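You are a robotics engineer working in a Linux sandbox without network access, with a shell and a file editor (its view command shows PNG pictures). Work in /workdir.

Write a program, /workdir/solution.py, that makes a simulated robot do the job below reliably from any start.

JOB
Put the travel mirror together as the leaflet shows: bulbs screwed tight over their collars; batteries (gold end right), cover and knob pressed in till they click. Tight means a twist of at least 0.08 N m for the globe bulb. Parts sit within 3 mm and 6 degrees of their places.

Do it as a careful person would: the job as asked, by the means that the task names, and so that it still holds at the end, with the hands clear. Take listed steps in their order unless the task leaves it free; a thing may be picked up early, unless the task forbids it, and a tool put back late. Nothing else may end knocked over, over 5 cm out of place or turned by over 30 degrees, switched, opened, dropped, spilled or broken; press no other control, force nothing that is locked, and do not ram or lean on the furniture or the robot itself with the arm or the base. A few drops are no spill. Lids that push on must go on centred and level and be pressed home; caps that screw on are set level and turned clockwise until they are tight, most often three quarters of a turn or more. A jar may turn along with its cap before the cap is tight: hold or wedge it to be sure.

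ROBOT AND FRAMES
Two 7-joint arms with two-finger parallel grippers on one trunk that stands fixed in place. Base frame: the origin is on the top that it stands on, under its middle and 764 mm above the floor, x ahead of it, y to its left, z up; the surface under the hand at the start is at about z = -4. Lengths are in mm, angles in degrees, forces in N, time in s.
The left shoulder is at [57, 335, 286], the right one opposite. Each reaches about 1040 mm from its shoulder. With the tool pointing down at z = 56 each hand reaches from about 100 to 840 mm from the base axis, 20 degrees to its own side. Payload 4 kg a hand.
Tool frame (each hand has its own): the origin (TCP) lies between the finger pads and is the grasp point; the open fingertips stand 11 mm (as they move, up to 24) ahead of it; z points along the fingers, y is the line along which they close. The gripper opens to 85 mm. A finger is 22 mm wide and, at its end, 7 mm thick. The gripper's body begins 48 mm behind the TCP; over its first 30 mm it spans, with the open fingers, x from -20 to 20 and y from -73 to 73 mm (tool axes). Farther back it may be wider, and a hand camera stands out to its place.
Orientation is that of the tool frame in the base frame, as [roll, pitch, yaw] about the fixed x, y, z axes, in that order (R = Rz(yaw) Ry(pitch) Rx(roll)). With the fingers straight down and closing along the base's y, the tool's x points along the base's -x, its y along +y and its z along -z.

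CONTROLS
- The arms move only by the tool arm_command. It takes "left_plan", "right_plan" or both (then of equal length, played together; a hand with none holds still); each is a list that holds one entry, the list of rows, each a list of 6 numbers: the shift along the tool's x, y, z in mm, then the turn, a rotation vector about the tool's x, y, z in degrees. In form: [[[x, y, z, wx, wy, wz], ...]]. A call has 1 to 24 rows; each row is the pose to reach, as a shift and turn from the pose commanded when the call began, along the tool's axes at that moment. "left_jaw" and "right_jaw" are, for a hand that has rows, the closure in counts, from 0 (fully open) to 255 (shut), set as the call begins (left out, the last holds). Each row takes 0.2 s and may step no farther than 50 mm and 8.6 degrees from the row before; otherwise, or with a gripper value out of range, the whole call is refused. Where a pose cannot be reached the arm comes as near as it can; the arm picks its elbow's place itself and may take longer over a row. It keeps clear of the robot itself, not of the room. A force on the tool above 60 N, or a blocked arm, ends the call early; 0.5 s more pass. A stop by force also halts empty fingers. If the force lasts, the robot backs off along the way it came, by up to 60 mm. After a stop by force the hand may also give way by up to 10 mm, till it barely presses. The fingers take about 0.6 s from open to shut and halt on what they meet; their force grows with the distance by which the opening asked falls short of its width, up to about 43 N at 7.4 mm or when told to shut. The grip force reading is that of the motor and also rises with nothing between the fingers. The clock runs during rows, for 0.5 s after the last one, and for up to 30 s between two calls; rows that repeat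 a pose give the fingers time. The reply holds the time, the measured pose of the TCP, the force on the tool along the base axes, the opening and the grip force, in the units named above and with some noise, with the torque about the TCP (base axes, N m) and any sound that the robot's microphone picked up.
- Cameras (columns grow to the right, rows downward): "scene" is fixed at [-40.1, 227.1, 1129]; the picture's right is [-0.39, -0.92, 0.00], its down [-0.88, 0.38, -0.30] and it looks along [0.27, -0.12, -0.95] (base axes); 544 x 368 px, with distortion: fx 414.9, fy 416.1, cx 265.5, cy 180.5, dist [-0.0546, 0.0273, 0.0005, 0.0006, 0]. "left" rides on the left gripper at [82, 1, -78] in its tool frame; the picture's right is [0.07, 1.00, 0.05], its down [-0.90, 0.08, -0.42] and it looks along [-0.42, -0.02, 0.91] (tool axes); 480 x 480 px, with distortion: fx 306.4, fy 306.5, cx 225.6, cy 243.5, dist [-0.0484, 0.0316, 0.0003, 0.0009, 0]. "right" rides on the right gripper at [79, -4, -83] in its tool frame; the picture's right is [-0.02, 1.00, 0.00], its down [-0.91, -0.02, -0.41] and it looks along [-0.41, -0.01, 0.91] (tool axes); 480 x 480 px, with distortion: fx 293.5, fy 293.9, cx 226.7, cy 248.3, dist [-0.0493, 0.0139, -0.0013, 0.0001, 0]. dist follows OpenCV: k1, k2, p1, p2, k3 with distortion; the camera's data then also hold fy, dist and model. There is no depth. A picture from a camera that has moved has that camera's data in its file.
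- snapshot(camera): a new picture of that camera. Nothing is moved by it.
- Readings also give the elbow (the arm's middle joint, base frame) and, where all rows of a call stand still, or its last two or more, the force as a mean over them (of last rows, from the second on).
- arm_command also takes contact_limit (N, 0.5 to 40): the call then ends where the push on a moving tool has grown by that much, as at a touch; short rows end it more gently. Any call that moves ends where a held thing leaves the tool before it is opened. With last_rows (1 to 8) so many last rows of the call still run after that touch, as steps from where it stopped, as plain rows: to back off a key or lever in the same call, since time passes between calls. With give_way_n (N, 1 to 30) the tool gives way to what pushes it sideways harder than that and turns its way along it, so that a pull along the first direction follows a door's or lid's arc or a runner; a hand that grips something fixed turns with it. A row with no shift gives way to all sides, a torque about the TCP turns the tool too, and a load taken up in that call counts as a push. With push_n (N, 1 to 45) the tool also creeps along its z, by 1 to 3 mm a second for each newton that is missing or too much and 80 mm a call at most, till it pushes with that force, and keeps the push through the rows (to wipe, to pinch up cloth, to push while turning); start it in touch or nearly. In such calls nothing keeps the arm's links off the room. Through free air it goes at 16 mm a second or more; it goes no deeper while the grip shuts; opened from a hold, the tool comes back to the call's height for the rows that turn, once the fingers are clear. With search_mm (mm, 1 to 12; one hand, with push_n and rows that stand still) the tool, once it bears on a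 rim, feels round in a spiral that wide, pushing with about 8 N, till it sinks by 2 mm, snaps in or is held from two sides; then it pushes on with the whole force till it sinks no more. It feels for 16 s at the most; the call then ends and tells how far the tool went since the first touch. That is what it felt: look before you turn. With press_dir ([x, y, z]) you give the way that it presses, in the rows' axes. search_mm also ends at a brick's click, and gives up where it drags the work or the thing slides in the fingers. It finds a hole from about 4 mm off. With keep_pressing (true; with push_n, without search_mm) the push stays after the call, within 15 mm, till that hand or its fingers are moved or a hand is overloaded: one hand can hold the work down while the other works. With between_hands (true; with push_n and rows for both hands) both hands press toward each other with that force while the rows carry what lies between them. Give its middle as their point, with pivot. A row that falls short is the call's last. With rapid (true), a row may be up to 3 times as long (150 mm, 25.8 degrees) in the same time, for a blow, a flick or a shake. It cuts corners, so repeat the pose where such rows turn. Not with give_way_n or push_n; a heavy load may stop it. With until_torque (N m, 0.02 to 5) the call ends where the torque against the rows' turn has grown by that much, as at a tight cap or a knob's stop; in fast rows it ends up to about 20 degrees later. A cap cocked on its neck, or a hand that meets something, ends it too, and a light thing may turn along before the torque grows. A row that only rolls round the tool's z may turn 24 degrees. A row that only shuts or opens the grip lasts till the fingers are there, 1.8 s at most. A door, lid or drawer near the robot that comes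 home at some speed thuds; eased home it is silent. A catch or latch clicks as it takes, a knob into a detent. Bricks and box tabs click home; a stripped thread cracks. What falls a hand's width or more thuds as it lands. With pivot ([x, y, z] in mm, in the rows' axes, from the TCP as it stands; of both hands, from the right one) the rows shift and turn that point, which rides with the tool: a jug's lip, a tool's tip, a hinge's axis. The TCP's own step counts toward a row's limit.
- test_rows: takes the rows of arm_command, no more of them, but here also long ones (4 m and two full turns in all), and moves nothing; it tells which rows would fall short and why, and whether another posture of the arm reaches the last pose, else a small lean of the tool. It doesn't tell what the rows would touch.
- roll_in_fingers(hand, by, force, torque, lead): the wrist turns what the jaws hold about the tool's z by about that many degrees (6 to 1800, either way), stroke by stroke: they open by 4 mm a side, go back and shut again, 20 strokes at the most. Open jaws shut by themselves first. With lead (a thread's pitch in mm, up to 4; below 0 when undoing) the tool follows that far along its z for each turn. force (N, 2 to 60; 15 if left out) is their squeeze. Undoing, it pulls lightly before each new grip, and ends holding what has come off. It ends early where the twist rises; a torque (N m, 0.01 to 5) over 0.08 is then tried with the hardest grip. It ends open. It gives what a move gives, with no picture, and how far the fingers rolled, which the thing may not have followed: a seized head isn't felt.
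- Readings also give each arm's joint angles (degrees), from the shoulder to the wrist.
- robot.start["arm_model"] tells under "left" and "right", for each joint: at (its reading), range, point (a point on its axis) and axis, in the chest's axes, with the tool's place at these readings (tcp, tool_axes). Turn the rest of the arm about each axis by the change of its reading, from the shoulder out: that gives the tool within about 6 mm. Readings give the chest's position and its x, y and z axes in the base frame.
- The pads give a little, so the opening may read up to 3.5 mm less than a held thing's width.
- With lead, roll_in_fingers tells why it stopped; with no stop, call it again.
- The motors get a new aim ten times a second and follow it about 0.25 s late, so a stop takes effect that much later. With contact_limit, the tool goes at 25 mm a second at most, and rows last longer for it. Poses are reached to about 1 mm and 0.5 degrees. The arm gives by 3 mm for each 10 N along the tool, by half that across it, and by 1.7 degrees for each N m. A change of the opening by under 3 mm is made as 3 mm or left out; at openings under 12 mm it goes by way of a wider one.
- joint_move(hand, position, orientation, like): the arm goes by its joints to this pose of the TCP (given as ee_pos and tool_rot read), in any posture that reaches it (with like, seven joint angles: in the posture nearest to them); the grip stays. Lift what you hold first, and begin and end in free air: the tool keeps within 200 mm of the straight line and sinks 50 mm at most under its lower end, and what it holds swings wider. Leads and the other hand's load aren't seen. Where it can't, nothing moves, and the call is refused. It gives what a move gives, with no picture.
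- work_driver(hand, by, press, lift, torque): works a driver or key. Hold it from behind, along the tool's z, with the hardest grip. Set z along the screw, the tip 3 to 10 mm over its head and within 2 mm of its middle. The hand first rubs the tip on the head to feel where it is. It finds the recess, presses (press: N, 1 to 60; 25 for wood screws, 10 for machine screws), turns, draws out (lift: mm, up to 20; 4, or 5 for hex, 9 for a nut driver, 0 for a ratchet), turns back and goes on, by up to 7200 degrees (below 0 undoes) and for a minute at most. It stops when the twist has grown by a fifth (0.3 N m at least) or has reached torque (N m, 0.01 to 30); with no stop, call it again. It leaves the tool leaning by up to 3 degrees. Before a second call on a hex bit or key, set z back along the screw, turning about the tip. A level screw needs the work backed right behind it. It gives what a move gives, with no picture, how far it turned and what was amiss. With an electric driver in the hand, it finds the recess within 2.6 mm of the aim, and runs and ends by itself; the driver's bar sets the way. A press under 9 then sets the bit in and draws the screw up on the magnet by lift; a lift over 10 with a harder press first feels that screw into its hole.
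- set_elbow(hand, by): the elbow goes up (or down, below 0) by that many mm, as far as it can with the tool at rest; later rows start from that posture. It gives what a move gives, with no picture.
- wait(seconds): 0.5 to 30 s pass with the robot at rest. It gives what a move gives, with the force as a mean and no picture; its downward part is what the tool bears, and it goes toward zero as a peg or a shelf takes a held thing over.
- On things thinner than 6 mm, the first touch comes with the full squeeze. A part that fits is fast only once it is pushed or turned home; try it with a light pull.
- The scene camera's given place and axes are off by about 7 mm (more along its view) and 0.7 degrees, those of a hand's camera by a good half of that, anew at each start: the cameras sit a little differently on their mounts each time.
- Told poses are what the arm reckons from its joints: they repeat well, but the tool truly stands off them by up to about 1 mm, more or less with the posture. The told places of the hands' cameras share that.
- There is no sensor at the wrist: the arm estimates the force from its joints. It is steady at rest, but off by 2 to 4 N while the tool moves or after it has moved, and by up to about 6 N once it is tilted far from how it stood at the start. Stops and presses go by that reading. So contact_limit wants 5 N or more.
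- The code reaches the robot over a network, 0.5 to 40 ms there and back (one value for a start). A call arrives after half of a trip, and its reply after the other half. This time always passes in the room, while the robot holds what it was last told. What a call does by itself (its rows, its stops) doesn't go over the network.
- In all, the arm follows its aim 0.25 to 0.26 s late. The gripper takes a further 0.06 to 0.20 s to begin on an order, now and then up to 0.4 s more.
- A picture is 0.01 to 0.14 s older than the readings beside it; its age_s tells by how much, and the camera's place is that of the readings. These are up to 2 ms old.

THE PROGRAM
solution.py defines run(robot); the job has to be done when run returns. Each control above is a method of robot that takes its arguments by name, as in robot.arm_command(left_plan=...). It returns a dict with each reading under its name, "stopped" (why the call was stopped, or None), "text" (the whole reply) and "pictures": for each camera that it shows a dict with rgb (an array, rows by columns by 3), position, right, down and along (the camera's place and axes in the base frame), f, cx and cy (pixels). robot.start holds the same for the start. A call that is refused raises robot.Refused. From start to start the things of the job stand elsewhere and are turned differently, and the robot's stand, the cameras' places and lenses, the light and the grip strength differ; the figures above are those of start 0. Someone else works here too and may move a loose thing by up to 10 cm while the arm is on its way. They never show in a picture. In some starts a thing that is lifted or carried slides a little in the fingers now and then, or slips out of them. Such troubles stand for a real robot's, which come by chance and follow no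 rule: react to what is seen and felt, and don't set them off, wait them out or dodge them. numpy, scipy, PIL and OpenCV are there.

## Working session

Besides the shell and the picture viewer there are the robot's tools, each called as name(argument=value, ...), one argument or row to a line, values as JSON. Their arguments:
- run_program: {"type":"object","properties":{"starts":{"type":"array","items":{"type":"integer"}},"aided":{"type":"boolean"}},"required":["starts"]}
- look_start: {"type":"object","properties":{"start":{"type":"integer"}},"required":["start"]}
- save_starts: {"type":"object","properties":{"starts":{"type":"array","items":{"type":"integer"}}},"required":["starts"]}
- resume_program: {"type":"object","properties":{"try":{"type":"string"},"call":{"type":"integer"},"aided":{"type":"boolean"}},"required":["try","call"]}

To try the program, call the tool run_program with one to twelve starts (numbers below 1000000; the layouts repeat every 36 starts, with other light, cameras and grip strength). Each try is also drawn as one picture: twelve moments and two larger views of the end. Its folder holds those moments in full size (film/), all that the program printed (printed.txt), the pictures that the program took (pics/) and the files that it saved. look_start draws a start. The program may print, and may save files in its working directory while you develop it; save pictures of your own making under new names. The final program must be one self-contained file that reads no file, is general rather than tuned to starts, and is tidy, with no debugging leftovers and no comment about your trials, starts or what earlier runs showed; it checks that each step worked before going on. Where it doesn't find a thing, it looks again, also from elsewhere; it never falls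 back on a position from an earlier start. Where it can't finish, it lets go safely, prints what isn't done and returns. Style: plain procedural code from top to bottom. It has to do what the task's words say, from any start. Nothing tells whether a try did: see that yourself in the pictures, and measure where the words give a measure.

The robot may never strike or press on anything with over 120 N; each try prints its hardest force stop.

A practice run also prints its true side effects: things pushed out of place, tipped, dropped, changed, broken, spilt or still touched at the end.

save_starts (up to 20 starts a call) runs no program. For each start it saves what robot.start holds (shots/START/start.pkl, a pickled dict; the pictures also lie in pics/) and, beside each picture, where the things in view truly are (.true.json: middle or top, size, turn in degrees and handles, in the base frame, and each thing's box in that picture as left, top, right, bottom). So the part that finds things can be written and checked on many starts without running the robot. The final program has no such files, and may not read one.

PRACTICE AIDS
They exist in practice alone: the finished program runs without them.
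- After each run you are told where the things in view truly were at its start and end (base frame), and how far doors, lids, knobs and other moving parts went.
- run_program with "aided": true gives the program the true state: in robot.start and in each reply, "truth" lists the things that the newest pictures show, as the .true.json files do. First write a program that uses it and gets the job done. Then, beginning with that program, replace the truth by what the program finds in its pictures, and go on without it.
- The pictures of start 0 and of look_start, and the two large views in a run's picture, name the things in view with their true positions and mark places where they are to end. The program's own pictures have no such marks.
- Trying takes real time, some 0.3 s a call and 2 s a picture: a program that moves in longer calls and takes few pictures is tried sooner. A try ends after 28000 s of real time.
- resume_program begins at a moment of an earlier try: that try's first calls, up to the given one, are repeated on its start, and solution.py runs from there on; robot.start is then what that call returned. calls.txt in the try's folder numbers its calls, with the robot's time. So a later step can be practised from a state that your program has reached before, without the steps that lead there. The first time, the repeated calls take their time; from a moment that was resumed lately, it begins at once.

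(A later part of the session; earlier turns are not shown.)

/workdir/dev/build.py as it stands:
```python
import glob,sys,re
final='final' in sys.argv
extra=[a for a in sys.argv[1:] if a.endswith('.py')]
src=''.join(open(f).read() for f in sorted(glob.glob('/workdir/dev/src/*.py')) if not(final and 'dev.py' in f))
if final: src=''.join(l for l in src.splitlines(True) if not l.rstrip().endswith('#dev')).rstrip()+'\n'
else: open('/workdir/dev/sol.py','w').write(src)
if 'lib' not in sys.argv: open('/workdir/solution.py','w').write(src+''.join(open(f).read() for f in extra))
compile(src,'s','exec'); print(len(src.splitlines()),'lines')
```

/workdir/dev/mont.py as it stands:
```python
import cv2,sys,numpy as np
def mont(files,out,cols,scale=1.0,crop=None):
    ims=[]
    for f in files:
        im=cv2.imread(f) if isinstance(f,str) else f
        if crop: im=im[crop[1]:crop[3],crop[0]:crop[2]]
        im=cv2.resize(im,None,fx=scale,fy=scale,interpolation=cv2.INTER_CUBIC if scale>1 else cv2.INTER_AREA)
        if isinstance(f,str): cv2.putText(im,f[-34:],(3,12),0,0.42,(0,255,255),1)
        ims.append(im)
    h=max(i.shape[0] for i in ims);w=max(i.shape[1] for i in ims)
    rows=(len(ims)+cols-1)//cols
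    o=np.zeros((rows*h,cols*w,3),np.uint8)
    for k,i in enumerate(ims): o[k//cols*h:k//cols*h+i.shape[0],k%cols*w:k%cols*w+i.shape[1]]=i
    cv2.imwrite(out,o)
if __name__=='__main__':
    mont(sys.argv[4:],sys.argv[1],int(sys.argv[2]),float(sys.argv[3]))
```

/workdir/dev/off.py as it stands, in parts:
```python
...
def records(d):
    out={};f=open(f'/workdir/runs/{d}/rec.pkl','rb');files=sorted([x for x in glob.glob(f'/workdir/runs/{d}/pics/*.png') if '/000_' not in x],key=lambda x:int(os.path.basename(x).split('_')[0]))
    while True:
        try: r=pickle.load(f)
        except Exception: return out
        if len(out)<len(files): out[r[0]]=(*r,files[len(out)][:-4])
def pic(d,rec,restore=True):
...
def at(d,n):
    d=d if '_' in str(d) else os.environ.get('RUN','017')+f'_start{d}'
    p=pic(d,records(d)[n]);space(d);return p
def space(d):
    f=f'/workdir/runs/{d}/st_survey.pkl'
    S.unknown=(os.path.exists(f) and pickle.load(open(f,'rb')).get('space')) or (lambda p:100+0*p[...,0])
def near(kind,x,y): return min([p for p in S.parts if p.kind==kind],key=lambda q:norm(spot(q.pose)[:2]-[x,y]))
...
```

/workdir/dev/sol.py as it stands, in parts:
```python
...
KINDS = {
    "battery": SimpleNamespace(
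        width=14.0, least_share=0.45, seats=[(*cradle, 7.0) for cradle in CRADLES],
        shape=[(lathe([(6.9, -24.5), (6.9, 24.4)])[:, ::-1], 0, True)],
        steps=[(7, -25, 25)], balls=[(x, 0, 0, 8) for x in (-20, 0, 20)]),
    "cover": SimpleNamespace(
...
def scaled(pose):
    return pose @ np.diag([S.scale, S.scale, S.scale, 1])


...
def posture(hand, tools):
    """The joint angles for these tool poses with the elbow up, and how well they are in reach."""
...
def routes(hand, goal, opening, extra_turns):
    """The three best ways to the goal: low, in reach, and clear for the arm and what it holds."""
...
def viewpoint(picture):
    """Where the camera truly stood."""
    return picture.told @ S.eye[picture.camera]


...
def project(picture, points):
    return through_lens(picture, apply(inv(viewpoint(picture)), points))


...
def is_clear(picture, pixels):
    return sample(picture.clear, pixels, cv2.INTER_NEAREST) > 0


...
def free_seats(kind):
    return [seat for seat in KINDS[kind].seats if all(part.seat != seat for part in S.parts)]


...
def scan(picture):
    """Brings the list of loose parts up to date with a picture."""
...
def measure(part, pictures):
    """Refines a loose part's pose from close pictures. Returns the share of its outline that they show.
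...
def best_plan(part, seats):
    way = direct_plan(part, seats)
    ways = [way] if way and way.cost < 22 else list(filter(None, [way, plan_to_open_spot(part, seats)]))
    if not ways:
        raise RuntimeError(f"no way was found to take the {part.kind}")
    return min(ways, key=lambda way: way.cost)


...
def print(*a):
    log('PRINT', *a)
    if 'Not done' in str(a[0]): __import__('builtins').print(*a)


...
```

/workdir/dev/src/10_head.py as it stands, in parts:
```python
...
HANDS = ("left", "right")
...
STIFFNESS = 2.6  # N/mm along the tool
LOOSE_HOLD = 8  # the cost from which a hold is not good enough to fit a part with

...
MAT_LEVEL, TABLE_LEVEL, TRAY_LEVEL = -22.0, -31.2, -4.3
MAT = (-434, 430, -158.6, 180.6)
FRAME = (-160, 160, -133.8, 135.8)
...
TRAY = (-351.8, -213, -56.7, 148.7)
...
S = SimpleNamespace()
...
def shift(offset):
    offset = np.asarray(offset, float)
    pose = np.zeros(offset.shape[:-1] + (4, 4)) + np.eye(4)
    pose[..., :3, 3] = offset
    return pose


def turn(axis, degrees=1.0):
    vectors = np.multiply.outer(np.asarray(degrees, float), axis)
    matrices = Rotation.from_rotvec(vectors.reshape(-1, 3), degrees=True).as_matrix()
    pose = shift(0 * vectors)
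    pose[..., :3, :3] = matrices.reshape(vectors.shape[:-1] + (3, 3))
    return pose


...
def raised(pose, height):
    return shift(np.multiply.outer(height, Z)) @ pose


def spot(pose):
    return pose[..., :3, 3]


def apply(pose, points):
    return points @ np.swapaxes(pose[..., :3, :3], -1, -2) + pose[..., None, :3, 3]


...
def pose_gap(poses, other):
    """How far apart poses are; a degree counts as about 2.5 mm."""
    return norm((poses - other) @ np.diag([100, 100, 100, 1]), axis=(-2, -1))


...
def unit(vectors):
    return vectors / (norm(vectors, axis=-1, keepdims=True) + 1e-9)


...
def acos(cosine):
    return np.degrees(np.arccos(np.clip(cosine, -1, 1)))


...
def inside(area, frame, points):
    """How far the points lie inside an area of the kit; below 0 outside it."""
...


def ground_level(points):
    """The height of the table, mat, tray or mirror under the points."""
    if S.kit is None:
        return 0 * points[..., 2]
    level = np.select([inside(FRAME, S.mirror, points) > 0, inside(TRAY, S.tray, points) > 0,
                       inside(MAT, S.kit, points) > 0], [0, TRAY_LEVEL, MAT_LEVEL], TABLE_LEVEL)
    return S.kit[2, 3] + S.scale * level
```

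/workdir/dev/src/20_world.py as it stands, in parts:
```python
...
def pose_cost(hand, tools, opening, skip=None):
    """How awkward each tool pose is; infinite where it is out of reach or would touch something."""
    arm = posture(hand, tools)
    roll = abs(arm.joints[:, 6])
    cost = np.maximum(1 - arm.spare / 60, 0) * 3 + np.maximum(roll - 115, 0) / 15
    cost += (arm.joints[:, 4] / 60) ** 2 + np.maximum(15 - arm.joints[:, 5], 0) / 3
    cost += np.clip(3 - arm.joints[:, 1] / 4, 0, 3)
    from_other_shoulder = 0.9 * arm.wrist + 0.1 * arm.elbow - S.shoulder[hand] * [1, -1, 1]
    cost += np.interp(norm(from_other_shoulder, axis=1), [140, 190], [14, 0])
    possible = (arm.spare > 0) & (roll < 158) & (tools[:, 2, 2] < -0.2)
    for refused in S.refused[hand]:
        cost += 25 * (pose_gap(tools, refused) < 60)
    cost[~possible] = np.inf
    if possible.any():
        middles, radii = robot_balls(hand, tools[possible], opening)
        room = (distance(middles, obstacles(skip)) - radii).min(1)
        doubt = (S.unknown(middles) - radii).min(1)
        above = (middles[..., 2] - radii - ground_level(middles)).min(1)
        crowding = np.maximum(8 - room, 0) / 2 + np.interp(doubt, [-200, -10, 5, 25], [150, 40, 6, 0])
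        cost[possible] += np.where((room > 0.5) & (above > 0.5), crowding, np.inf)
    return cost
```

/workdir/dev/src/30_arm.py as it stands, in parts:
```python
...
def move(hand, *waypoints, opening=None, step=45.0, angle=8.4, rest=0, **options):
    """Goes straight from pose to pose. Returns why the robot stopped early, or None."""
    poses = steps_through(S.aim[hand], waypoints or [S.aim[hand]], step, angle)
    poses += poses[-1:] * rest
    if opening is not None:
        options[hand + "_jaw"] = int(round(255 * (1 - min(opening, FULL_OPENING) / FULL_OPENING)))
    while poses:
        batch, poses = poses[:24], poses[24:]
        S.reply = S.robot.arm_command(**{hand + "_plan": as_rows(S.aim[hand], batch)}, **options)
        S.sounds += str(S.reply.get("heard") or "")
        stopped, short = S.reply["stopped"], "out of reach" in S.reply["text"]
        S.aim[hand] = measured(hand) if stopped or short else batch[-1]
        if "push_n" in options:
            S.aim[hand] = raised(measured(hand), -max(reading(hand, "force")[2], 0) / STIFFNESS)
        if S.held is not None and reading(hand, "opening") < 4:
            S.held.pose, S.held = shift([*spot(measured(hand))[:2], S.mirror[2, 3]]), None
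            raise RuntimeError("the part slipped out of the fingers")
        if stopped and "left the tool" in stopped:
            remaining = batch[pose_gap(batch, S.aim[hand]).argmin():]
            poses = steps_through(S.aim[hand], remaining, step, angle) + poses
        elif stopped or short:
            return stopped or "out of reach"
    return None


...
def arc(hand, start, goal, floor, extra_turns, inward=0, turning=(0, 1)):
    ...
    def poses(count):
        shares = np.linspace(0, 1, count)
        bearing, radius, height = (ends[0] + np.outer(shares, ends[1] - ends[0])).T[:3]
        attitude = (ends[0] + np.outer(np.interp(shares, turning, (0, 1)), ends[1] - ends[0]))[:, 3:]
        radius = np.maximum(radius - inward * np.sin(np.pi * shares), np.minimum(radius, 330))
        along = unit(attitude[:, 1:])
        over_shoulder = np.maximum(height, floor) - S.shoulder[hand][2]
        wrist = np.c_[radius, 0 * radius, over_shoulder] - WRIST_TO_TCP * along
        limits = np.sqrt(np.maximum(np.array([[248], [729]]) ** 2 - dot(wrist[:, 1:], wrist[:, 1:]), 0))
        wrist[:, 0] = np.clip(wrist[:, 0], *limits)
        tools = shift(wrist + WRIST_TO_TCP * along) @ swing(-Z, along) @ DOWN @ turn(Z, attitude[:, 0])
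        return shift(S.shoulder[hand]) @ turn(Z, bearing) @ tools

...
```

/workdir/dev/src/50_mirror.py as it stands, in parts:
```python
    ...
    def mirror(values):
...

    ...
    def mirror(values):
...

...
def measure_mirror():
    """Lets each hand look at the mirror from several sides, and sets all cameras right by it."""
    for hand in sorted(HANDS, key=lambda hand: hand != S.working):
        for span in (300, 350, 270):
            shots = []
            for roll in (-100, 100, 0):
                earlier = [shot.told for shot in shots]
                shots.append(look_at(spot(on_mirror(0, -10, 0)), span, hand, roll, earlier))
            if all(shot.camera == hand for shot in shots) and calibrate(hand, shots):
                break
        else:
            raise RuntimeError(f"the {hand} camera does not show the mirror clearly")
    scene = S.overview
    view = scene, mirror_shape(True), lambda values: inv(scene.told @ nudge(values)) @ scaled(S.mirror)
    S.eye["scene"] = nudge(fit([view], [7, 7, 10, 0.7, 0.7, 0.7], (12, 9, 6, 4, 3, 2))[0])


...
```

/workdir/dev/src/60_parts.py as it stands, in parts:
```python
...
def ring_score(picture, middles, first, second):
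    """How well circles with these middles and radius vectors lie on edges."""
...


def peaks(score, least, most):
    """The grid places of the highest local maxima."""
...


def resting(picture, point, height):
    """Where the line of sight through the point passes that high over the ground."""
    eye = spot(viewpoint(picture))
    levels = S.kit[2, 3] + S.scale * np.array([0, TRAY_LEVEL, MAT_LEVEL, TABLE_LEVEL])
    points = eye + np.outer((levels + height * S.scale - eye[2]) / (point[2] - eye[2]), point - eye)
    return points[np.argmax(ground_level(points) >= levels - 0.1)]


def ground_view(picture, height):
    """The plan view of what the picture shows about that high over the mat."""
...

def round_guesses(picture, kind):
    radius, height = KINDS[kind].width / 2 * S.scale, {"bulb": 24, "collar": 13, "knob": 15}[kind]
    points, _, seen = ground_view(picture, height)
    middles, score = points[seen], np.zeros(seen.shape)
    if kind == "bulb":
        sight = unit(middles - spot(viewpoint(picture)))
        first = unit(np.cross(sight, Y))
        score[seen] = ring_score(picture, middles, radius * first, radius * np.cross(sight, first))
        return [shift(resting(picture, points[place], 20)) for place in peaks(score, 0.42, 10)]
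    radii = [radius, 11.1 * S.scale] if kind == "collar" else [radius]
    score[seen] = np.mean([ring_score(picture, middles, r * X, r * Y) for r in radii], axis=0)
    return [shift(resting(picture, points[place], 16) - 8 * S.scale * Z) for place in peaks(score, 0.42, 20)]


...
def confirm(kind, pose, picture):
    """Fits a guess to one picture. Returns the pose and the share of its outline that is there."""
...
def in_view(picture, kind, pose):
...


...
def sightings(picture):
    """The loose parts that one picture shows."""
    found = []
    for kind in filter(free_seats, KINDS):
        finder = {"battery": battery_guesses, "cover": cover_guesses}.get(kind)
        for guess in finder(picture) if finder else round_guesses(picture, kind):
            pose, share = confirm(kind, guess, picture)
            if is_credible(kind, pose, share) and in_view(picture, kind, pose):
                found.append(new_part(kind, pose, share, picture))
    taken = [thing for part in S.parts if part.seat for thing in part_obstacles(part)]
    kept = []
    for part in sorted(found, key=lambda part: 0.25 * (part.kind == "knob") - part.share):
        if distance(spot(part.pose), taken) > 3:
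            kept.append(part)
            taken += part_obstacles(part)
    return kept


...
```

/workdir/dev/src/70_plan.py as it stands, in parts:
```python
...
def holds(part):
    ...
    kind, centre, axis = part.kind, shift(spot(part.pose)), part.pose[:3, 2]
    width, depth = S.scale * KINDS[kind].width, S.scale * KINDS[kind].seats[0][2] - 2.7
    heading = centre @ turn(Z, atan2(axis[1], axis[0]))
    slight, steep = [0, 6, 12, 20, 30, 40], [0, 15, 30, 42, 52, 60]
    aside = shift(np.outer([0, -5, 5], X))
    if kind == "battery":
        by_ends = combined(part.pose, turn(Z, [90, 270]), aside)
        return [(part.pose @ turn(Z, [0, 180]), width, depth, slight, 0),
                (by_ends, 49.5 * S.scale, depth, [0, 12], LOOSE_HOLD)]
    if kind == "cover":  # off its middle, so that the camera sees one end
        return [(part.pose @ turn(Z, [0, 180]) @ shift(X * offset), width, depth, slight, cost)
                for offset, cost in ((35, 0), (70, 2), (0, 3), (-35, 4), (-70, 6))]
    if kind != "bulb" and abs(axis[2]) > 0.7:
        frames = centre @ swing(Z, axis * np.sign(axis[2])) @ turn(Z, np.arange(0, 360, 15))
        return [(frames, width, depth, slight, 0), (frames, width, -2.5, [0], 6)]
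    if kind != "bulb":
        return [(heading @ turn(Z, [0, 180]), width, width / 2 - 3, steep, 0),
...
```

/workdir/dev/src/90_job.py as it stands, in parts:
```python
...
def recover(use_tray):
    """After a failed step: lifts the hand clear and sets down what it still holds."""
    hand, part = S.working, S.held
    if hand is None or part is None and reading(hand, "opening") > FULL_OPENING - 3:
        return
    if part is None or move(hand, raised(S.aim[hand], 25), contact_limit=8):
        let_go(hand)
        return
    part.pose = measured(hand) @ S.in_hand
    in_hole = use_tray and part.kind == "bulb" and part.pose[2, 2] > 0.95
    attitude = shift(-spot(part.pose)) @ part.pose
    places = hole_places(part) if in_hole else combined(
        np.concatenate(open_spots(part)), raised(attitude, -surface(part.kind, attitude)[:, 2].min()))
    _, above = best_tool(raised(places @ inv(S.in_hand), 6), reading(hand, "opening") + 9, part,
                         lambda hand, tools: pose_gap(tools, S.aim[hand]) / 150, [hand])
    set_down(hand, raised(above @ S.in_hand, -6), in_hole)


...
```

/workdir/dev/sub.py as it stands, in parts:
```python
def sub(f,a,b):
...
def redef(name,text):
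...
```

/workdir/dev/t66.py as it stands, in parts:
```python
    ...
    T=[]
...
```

```bash
cd /workdir/dev; export OMP_NUM_THREADS=1; cat > /tmp/e.py <<'E'
from sub import *
redef('ground_level','''
def ground_level(points):
    """The height of the table, mat, tray or mirror under the points."""
    if S.kit is None:
        return 0 * points[..., 2]
    level = np.select([inside(TRAY, S.tray, points) > 0, inside(MAT, S.kit, points) > 0],
                      [TRAY_LEVEL, MAT_LEVEL], TABLE_LEVEL)
    return np.where(inside(FRAME, S.mirror, points) > 0, S.mirror[2, 3], S.kit[2, 3] + S.scale * level)
''')
sub('60_parts.py','>= levels - 0.1)]','> levels - 3)]')
sub('50_mirror.py','''    for hand in sorted(HANDS, key=lambda hand: hand != S.working):
        for span in (300, 350, 270):''','''    results = []
    for hand in sorted(HANDS, key=lambda hand: hand != S.working):
        for span in (300, 350, 270):''')
sub('50_mirror.py','''does not show the mirror clearly")
''','''does not show the mirror clearly")
        results.append((S.mirror[2, 3], S.scale))
    height, S.scale = np.mean(results, axis=0)
    S.kit = S.tray = S.mirror = raised(S.mirror, height - S.mirror[2, 3])
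''')
sub('30_arm.py','''        along = unit(attitude[:, 1:])
''','''        outward = np.maximum(attitude[:, 1] - abs(attitude[:, 2]) - 0.05, 0)  # would wind up the wrist
        along = unit(attitude[:, 1:] - np.outer(outward * np.minimum(2 * np.sin(np.pi * shares), 1), X))
''')
sub('90_job.py','''    if part is None or move(hand, raised(S.aim[hand], 25), contact_limit=8):''','''    if part is None or move(hand, raised(S.aim[hand], 25), contact_limit=8) not in (None, OUT_OF_REACH):''')
sub('30_arm.py','''"out of reach" in S.reply''','''OUT_OF_REACH in S.reply''')
sub('30_arm.py','''or "out of reach"''','''or OUT_OF_REACH''')
sub('10_head.py','''LOOSE_HOLD = 8''','''OUT_OF_REACH = "out of reach"
LOOSE_HOLD = 8''')
sub('20_world.py','cost += 25 * (pose_gap(tools, refused) < 60)','cost += np.interp(pose_gap(tools, refused), [0, 90], [36, 0])')
sub('20_world.py','''        cost[possible] += np.where((room > 0.5) & (above > 0.5), crowding, np.inf)''','''        needed = -2 if skip and skip.failures > 2 else 0.5
        cost[possible] += np.where(np.minimum(room, above) > needed, crowding, np.inf)''')
sub('70_plan.py','''                (by_ends, 49.5''','''                (part.pose @ turn(Z, [-18, 18, 162, 198]), width + 2.5, depth, slight, LOOSE_HOLD),
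                (by_ends, 49.5''')
redef('round_guesses','''
def tipped(points, degrees):
    """Turns by so many degrees down the mat's edge, for things at these points beside it."""
    local = apply(inv(scaled(S.kit)), points)[..., :2]
    outward = (local - np.clip(local, np.add(MAT[::2], 3), np.add(MAT[1::2], -3))) @ S.kit[:3, :2].T
    return turn(np.cross(Z, unit(outward)) * degrees)


def bulb_guesses(picture, kind):
    points, _, seen = ground_view(picture, 24)
    radius, score = KINDS[kind].width / 2 * S.scale, np.zeros(seen.shape)
    sight = unit(points[seen] - spot(viewpoint(picture)))
    first = unit(np.cross(sight, Y))
    score[seen] = ring_score(picture, points[seen], radius * first, radius * np.cross(sight, first))
    return [shift(resting(picture, points[place], 20)) for place in peaks(score, 0.42, 10)]


def ring_guesses(picture, kind):
    """Poses for collars or knobs that stand level, or hang over the mat's edge."""
    def best_places(where, first, second):
        score = np.zeros(seen.shape)
        score[where] = np.mean([ring_score(picture, points[where], r * first, r * second) for r in radii], axis=0)
        return [points[place] for place in peaks(score, 0.42, 20)]

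    points, _, seen = ground_view(picture, 13 if kind == "collar" else 15)
    radii = S.scale * np.array([KINDS[kind].width / 2] + [11.1] * (kind == "collar"))
    tops = [shift(resting(picture, point, 16)) for point in best_places(seen, X, Y)]
    at_edge = seen & (abs(inside(MAT, S.kit, points) + 12) < 12)
    if at_edge.any():
        lies = tipped(points[at_edge], 24)
        tops += [shift(point) @ tipped(point, 24) for point in best_places(at_edge, lies[:, :3, 0], lies[:, :3, 1])]
    return [top @ shift(-8 * S.scale * Z) for top in tops]
''')
sub('60_parts.py','''        finder = {"battery": battery_guesses, "cover": cover_guesses}.get(kind)
        for guess in finder(picture) if finder else round_guesses(picture, kind):''','''        finder = {"battery": battery_guesses, "cover": cover_guesses, "bulb": bulb_guesses}.get(kind)
        for guess in finder(picture) if finder else ring_guesses(picture, kind):''')
sub('60_parts.py','''def bulb_guesses(picture, kind):''','''def bulb_guesses(picture):''')
sub('60_parts.py','''    radius, score = KINDS[kind].width''','''    radius, score = KINDS["bulb"].width''')
sub('60_parts.py','shift(point) @ tipped(point, 24) for','shift(point) @ tipped(point, 24)[0] for')
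E
PYTHONPATH=. python3 /tmp/e.py; grep -n "round_guesses\|out of reach" src/*.py; cd ..; python3 dev/build.py lib; cd dev
cat > /tmp/a.py <<'E'
from off import *
import time
d='028_start249';R=records(d);space(d);ims=[]
P=np.array([118,-248,13.])
for n,r in R.items():
    if r[1]=='scene' or n>700: continue
    p=pic(d,r)
    if S.kit is None or n<60: continue
    if not is_clear(p,project(p,P[None]))[0]: continue
    out=[]
    for g in ring_guesses(p,'collar'):
        if norm(spot(g)-P)<25:
            pose,sh=confirm('collar',g,p);out.append(f"{acos(g[2,2]):.0f}>{acos(pose[2,2]):.0f}:{sh:.2f} {spot(pose).round()} {in_view(p,'collar',pose)}")
    print(n,round(norm(spot(viewpoint(p))-P)),out)
print(KINDS['collar'].least_share)
E
PYTHONPATH=.:$PYTHONPATH python3 /tmp/a.py
```

```text
src/10_head.py:26:OUT_OF_REACH = "out of reach"
src/20_world.py:121:    """How awkward each tool pose is; infinite where it is out of reach or would touch something."""
2098 lines
75 458 ['0>4:0.64 [ 116. -249.   16.] True', '24>22:0.89 [ 119. -247.   14.] True']
87 331 ['0>1:0.54 [ 115. -249.    7.] True', '24>29:0.93 [ 119. -246.   14.] True']
101 349 []
158 347 ['24>29:0.79 [ 119. -246.   14.] True']
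186 347 ['24>30:0.77 [ 120. -248.   14.] True', '24>22:0.42 [ 108. -248.   14.] True']
202 422 []
277 254 []
280 310 ['24>27:0.53 [ 106. -263.   14.] False']
283 174 []
318 251 ['24>26:0.85 [ 118. -247.   13.] True']
344 427 []
351 427 []
380 698 []
399 392 []
408 324 ['0>17:0.73 [ 117. -248.    8.] True', '24>24:0.77 [ 119. -248.   14.] True']
412 219 ['0>13:0.41 [ 119. -248.   18.] True', '24>16:0.48 [ 119. -247.   15.] True']
417 330 ['24>33:0.62 [ 118. -246.   13.] True']
429 698 []
458 392 []
467 324 ['0>19:0.69 [ 121. -248.   16.] True', '24>24:0.76 [ 119. -248.   14.] True']
483 453 ['24>24:0.51 [ 112. -256.   14.] False']
486 415 []
494 331 ['24>34:0.65 [ 120. -247.   14.] True']
503 319 ['0>4:0.66 [ 116. -249.    7.] True', '24>26:0.92 [ 118. -247.   14.] True']
560 811 []
575 432 []
596 699 []
630 452 ['24>23:0.60 [ 112. -257.   14.] False']
638 380 []
643 339 []
646 399 []
654 415 ['24>31:0.94 [ 120. -248.   13.] True']
657 317 ['0>24:0.90 [ 115. -249.    6.] True', '24>34:0.55 [ 120. -247.   13.] True']
662 218 ['24>26:0.82 [ 118. -249.   12.] True']
671 316 ['0>12:0.62 [ 119. -247.   16.] True', '24>14:0.58 [ 118. -247.   14.] True']
683 699 []
0.72
```

```bash
cd /workdir/dev; export OMP_NUM_THREADS=1; cat > /tmp/a.py <<'E'
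from off import *
d='028_start249'
p1=at(d,657);p=at(d,662);S.parts=[q for q in S.parts if q.seat or q.kind!='collar']
scan(p);c=near('collar',118,-248);print(measure(c,[p1,p]),c.pose.round(2))
way=best_plan(c,free_seats('collar'));print(way.hand,way.cost,acos(-way.tool[2,2]),way.seat,way.tool.round(2),posture(way.hand,way.tool).joints)
p=at('028_start240',572)
b=near('bulb',439,259)
way=best_plan(b,free_seats('bulb')); print(way.hand,way.cost,spot(way.place),acos(-way.tool[2,2]))
h=way.hand;S.held=b;S.in_hand=inv(way.tool)@b.pose;S.aim[h]=raised(way.tool,20)
goal=raised(way.place@inv(S.in_hand),55)
print(posture(h,S.aim[h]).joints,posture(h,goal).joints,posture(h,goal).spare)
for e in (0,):
    for t in routes(h,goal,37,e)[:1]:
        a=posture(h,t);print(e,len(t),'j5',np.unwrap(a.joints[:,4],period=360)[::2].round().astype(int),'j6',a.joints[::2,5].round().astype(int),'j7',np.unwrap(a.joints[:,6],period=360)[::2].round().astype(int),a.spare.min())
p=at('028_start241',241)
S.parts=[q for q in S.parts if q.seat or q.kind!='battery' or q.failures];b=near('battery',111,257);S.parts=[q for q in S.parts if q.seat or q.kind!='battery' or q is b]
for k in range(5):
    way=best_plan(b,free_seats('battery'));print(way.hand,way.cost,acos(-way.tool[2,2]),way.width,way.tool[:3,2].round(2));S.refused[way.hand].append(way.tool)
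E
PYTHONPATH=.:$PYTHONPATH python3 /tmp/a.py
```

```text
0.4853801169590643 [[   0.86   -0.11   -0.5   120.23]
 [  -0.05    0.95   -0.3  -247.3 ]
 [   0.51    0.28    0.82   13.15]
 [   0.      0.      0.      1.  ]]
left 33.85475331744846 9.81991532451223 None [[   0.74    0.67    0.02  119.62]
 [   0.66   -0.73   -0.17 -242.84]
 [  -0.1     0.14   -0.99   39.19]
 [   0.      0.      0.      1.  ]] [  84.23   46.94    0.     89.76    0.63   33.48 -126.82]
left 18.49948024645509 [346.35 175.58  40.38] 29.999999999999993
[-12.21  34.97   0.   134.99 -93.91  27.73 -20.36] [ 84.05  48.29   0.   142.07  80.68  57.77 168.18] 7.899595289219775
0 21 j5 [-74 -78 -42 -10  12  60  92 100  99  89  81] j6 [29 22 20 25 23 19 29 41 51 55 58] j7 [ -43  -34  -67  -97 -116 -163 -199 -208 -209 -202 -192] -6.704789257128141e-08
right 18.89946360951649 30.0000643081763 13.627135810330435 [-0.49 -0.09 -0.87]
right 26.37128110546948 40.000061160714225 16.127135810330437 [-0.64  0.08 -0.77]
right 38.214375435519294 12.00000000016979 48.18165875795403 [-0.04  0.2  -0.98]
left 40.22702058947004 40.000061160714225 16.127135810330437 [-0.64  0.08 -0.77]
right 43.95098617864989 30.0000643081763 13.627135810330435 [-0.49 -0.09 -0.87]
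```

```bash
cd /workdir; export OMP_NUM_THREADS=1; python3 dev/build.py; cd dev; (timeout 500 python3 t66.py ../runs/028_start24[0-4] > /tmp/o1 2>&1 & timeout 500 python3 t66.py ../runs/028_start24[5-9] > /tmp/o2 2>&1; wait); cut -c1-200 /tmp/o1 /tmp/o2
```

```text
2098 lines
028_start240 {'bat': 4, 'cov': 1, 'kno': 1, 'col': 6, 'bul': 6} phantom ['collar[399.  37. -15.]0.98', 'battery[311.  45. -14.]0.96', 'collar[ 281. -103.  -14.]0.93', 'battery[397.  93. -14.]0.94', 'b
028_start241 {'bat': 4, 'cov': 1, 'kno': 1, 'col': 6, 'bul': 6} phantom ['bulb[-239.  -29.   15.]1.00', 'bulb[-237.  118.   16.]0.98', 'bulb[-414.  -23.   -2.]0.76', 'bulb[-363.  158.   -2.]0.84', 'bu
028_start242 {'bat': 4, 'cov': 1, 'kno': 1, 'col': 6, 'bul': 6} phantom ['collar[ 340. -100.  -12.]0.93', 'collar[340. -37. -12.]0.94', 'battery[442.  34. -23.]0.93', 'collar[ 276. -101.  -13.]0.92', 
028_start243 {'bat': 4, 'cov': 1, 'kno': 2, 'col': 6, 'bul': 6} phantom ['bulb[-372.   33.    0.]1.00', 'bulb[-239.  118.   16.]1.00', 'bulb[-378.  -21.   -2.]0.86', 'bulb[-408.  158.   -2.]0.72', 'co
028_start244 {'bat': 4, 'cov': 1, 'kno': 1, 'col': 6, 'bul': 6} phantom ['battery[422.  56. -16.]0.97', 'battery[273.  46. -15.]0.92', 'collar[292. -39. -14.]0.90', 'collar[223. -39. -14.]0.90', 'coll
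028_start245 {'bat': 4, 'cov': 1, 'kno': 2, 'col': 6, 'bul': 6} phantom ['cover[-288. -102.  -10.]0.96', 'bulb[-230.  -27.   15.]1.00', 'bulb[-231.   43.   15.]1.00', 'bulb[-383.    2.   -2.]0.87', 'b
028_start246 {'bat': 4, 'cov': 1, 'kno': 1, 'col': 6, 'bul': 6} phantom ['bulb[-303.   40.   15.]1.00', 'bulb[-178.  102.   -2.]0.80', 'bulb[-352.  -25.   -2.]0.86', 'bulb[-401.   96.   -2.]0.75', 'bu
028_start247 {'bat': 4, 'cov': 1, 'kno': 1, 'col': 6, 'bul': 6} phantom ['collar[ 351. -103.  -13.]0.92', 'collar[350. -36. -14.]0.98', 'battery[443.  71. -24.]0.98', 'battery[266.  45. -15.]0.94', 'c
028_start248 {'bat': 4, 'cov': 1, 'kno': 2, 'col': 5, 'bul': 5} phantom ['collar[357. -38. -14.]0.98', 'collar[448.  10. -24.]0.98', 'collar[ 412. -103.  -15.]1.00', 'battery[321.  46. -15.]0.94', 'ba
028_start249 {'bat': 4, 'cov': 1, 'kno': 1, 'col': 6, 'bul': 6} phantom ['cover[-285. -104.   -6.]0.99', 'bulb[-299.  -28.   15.]1.00', 'bulb[-230.   43.   15.]1.00', 'bulb[-230.  -28.   15.]0.97', 'b
```

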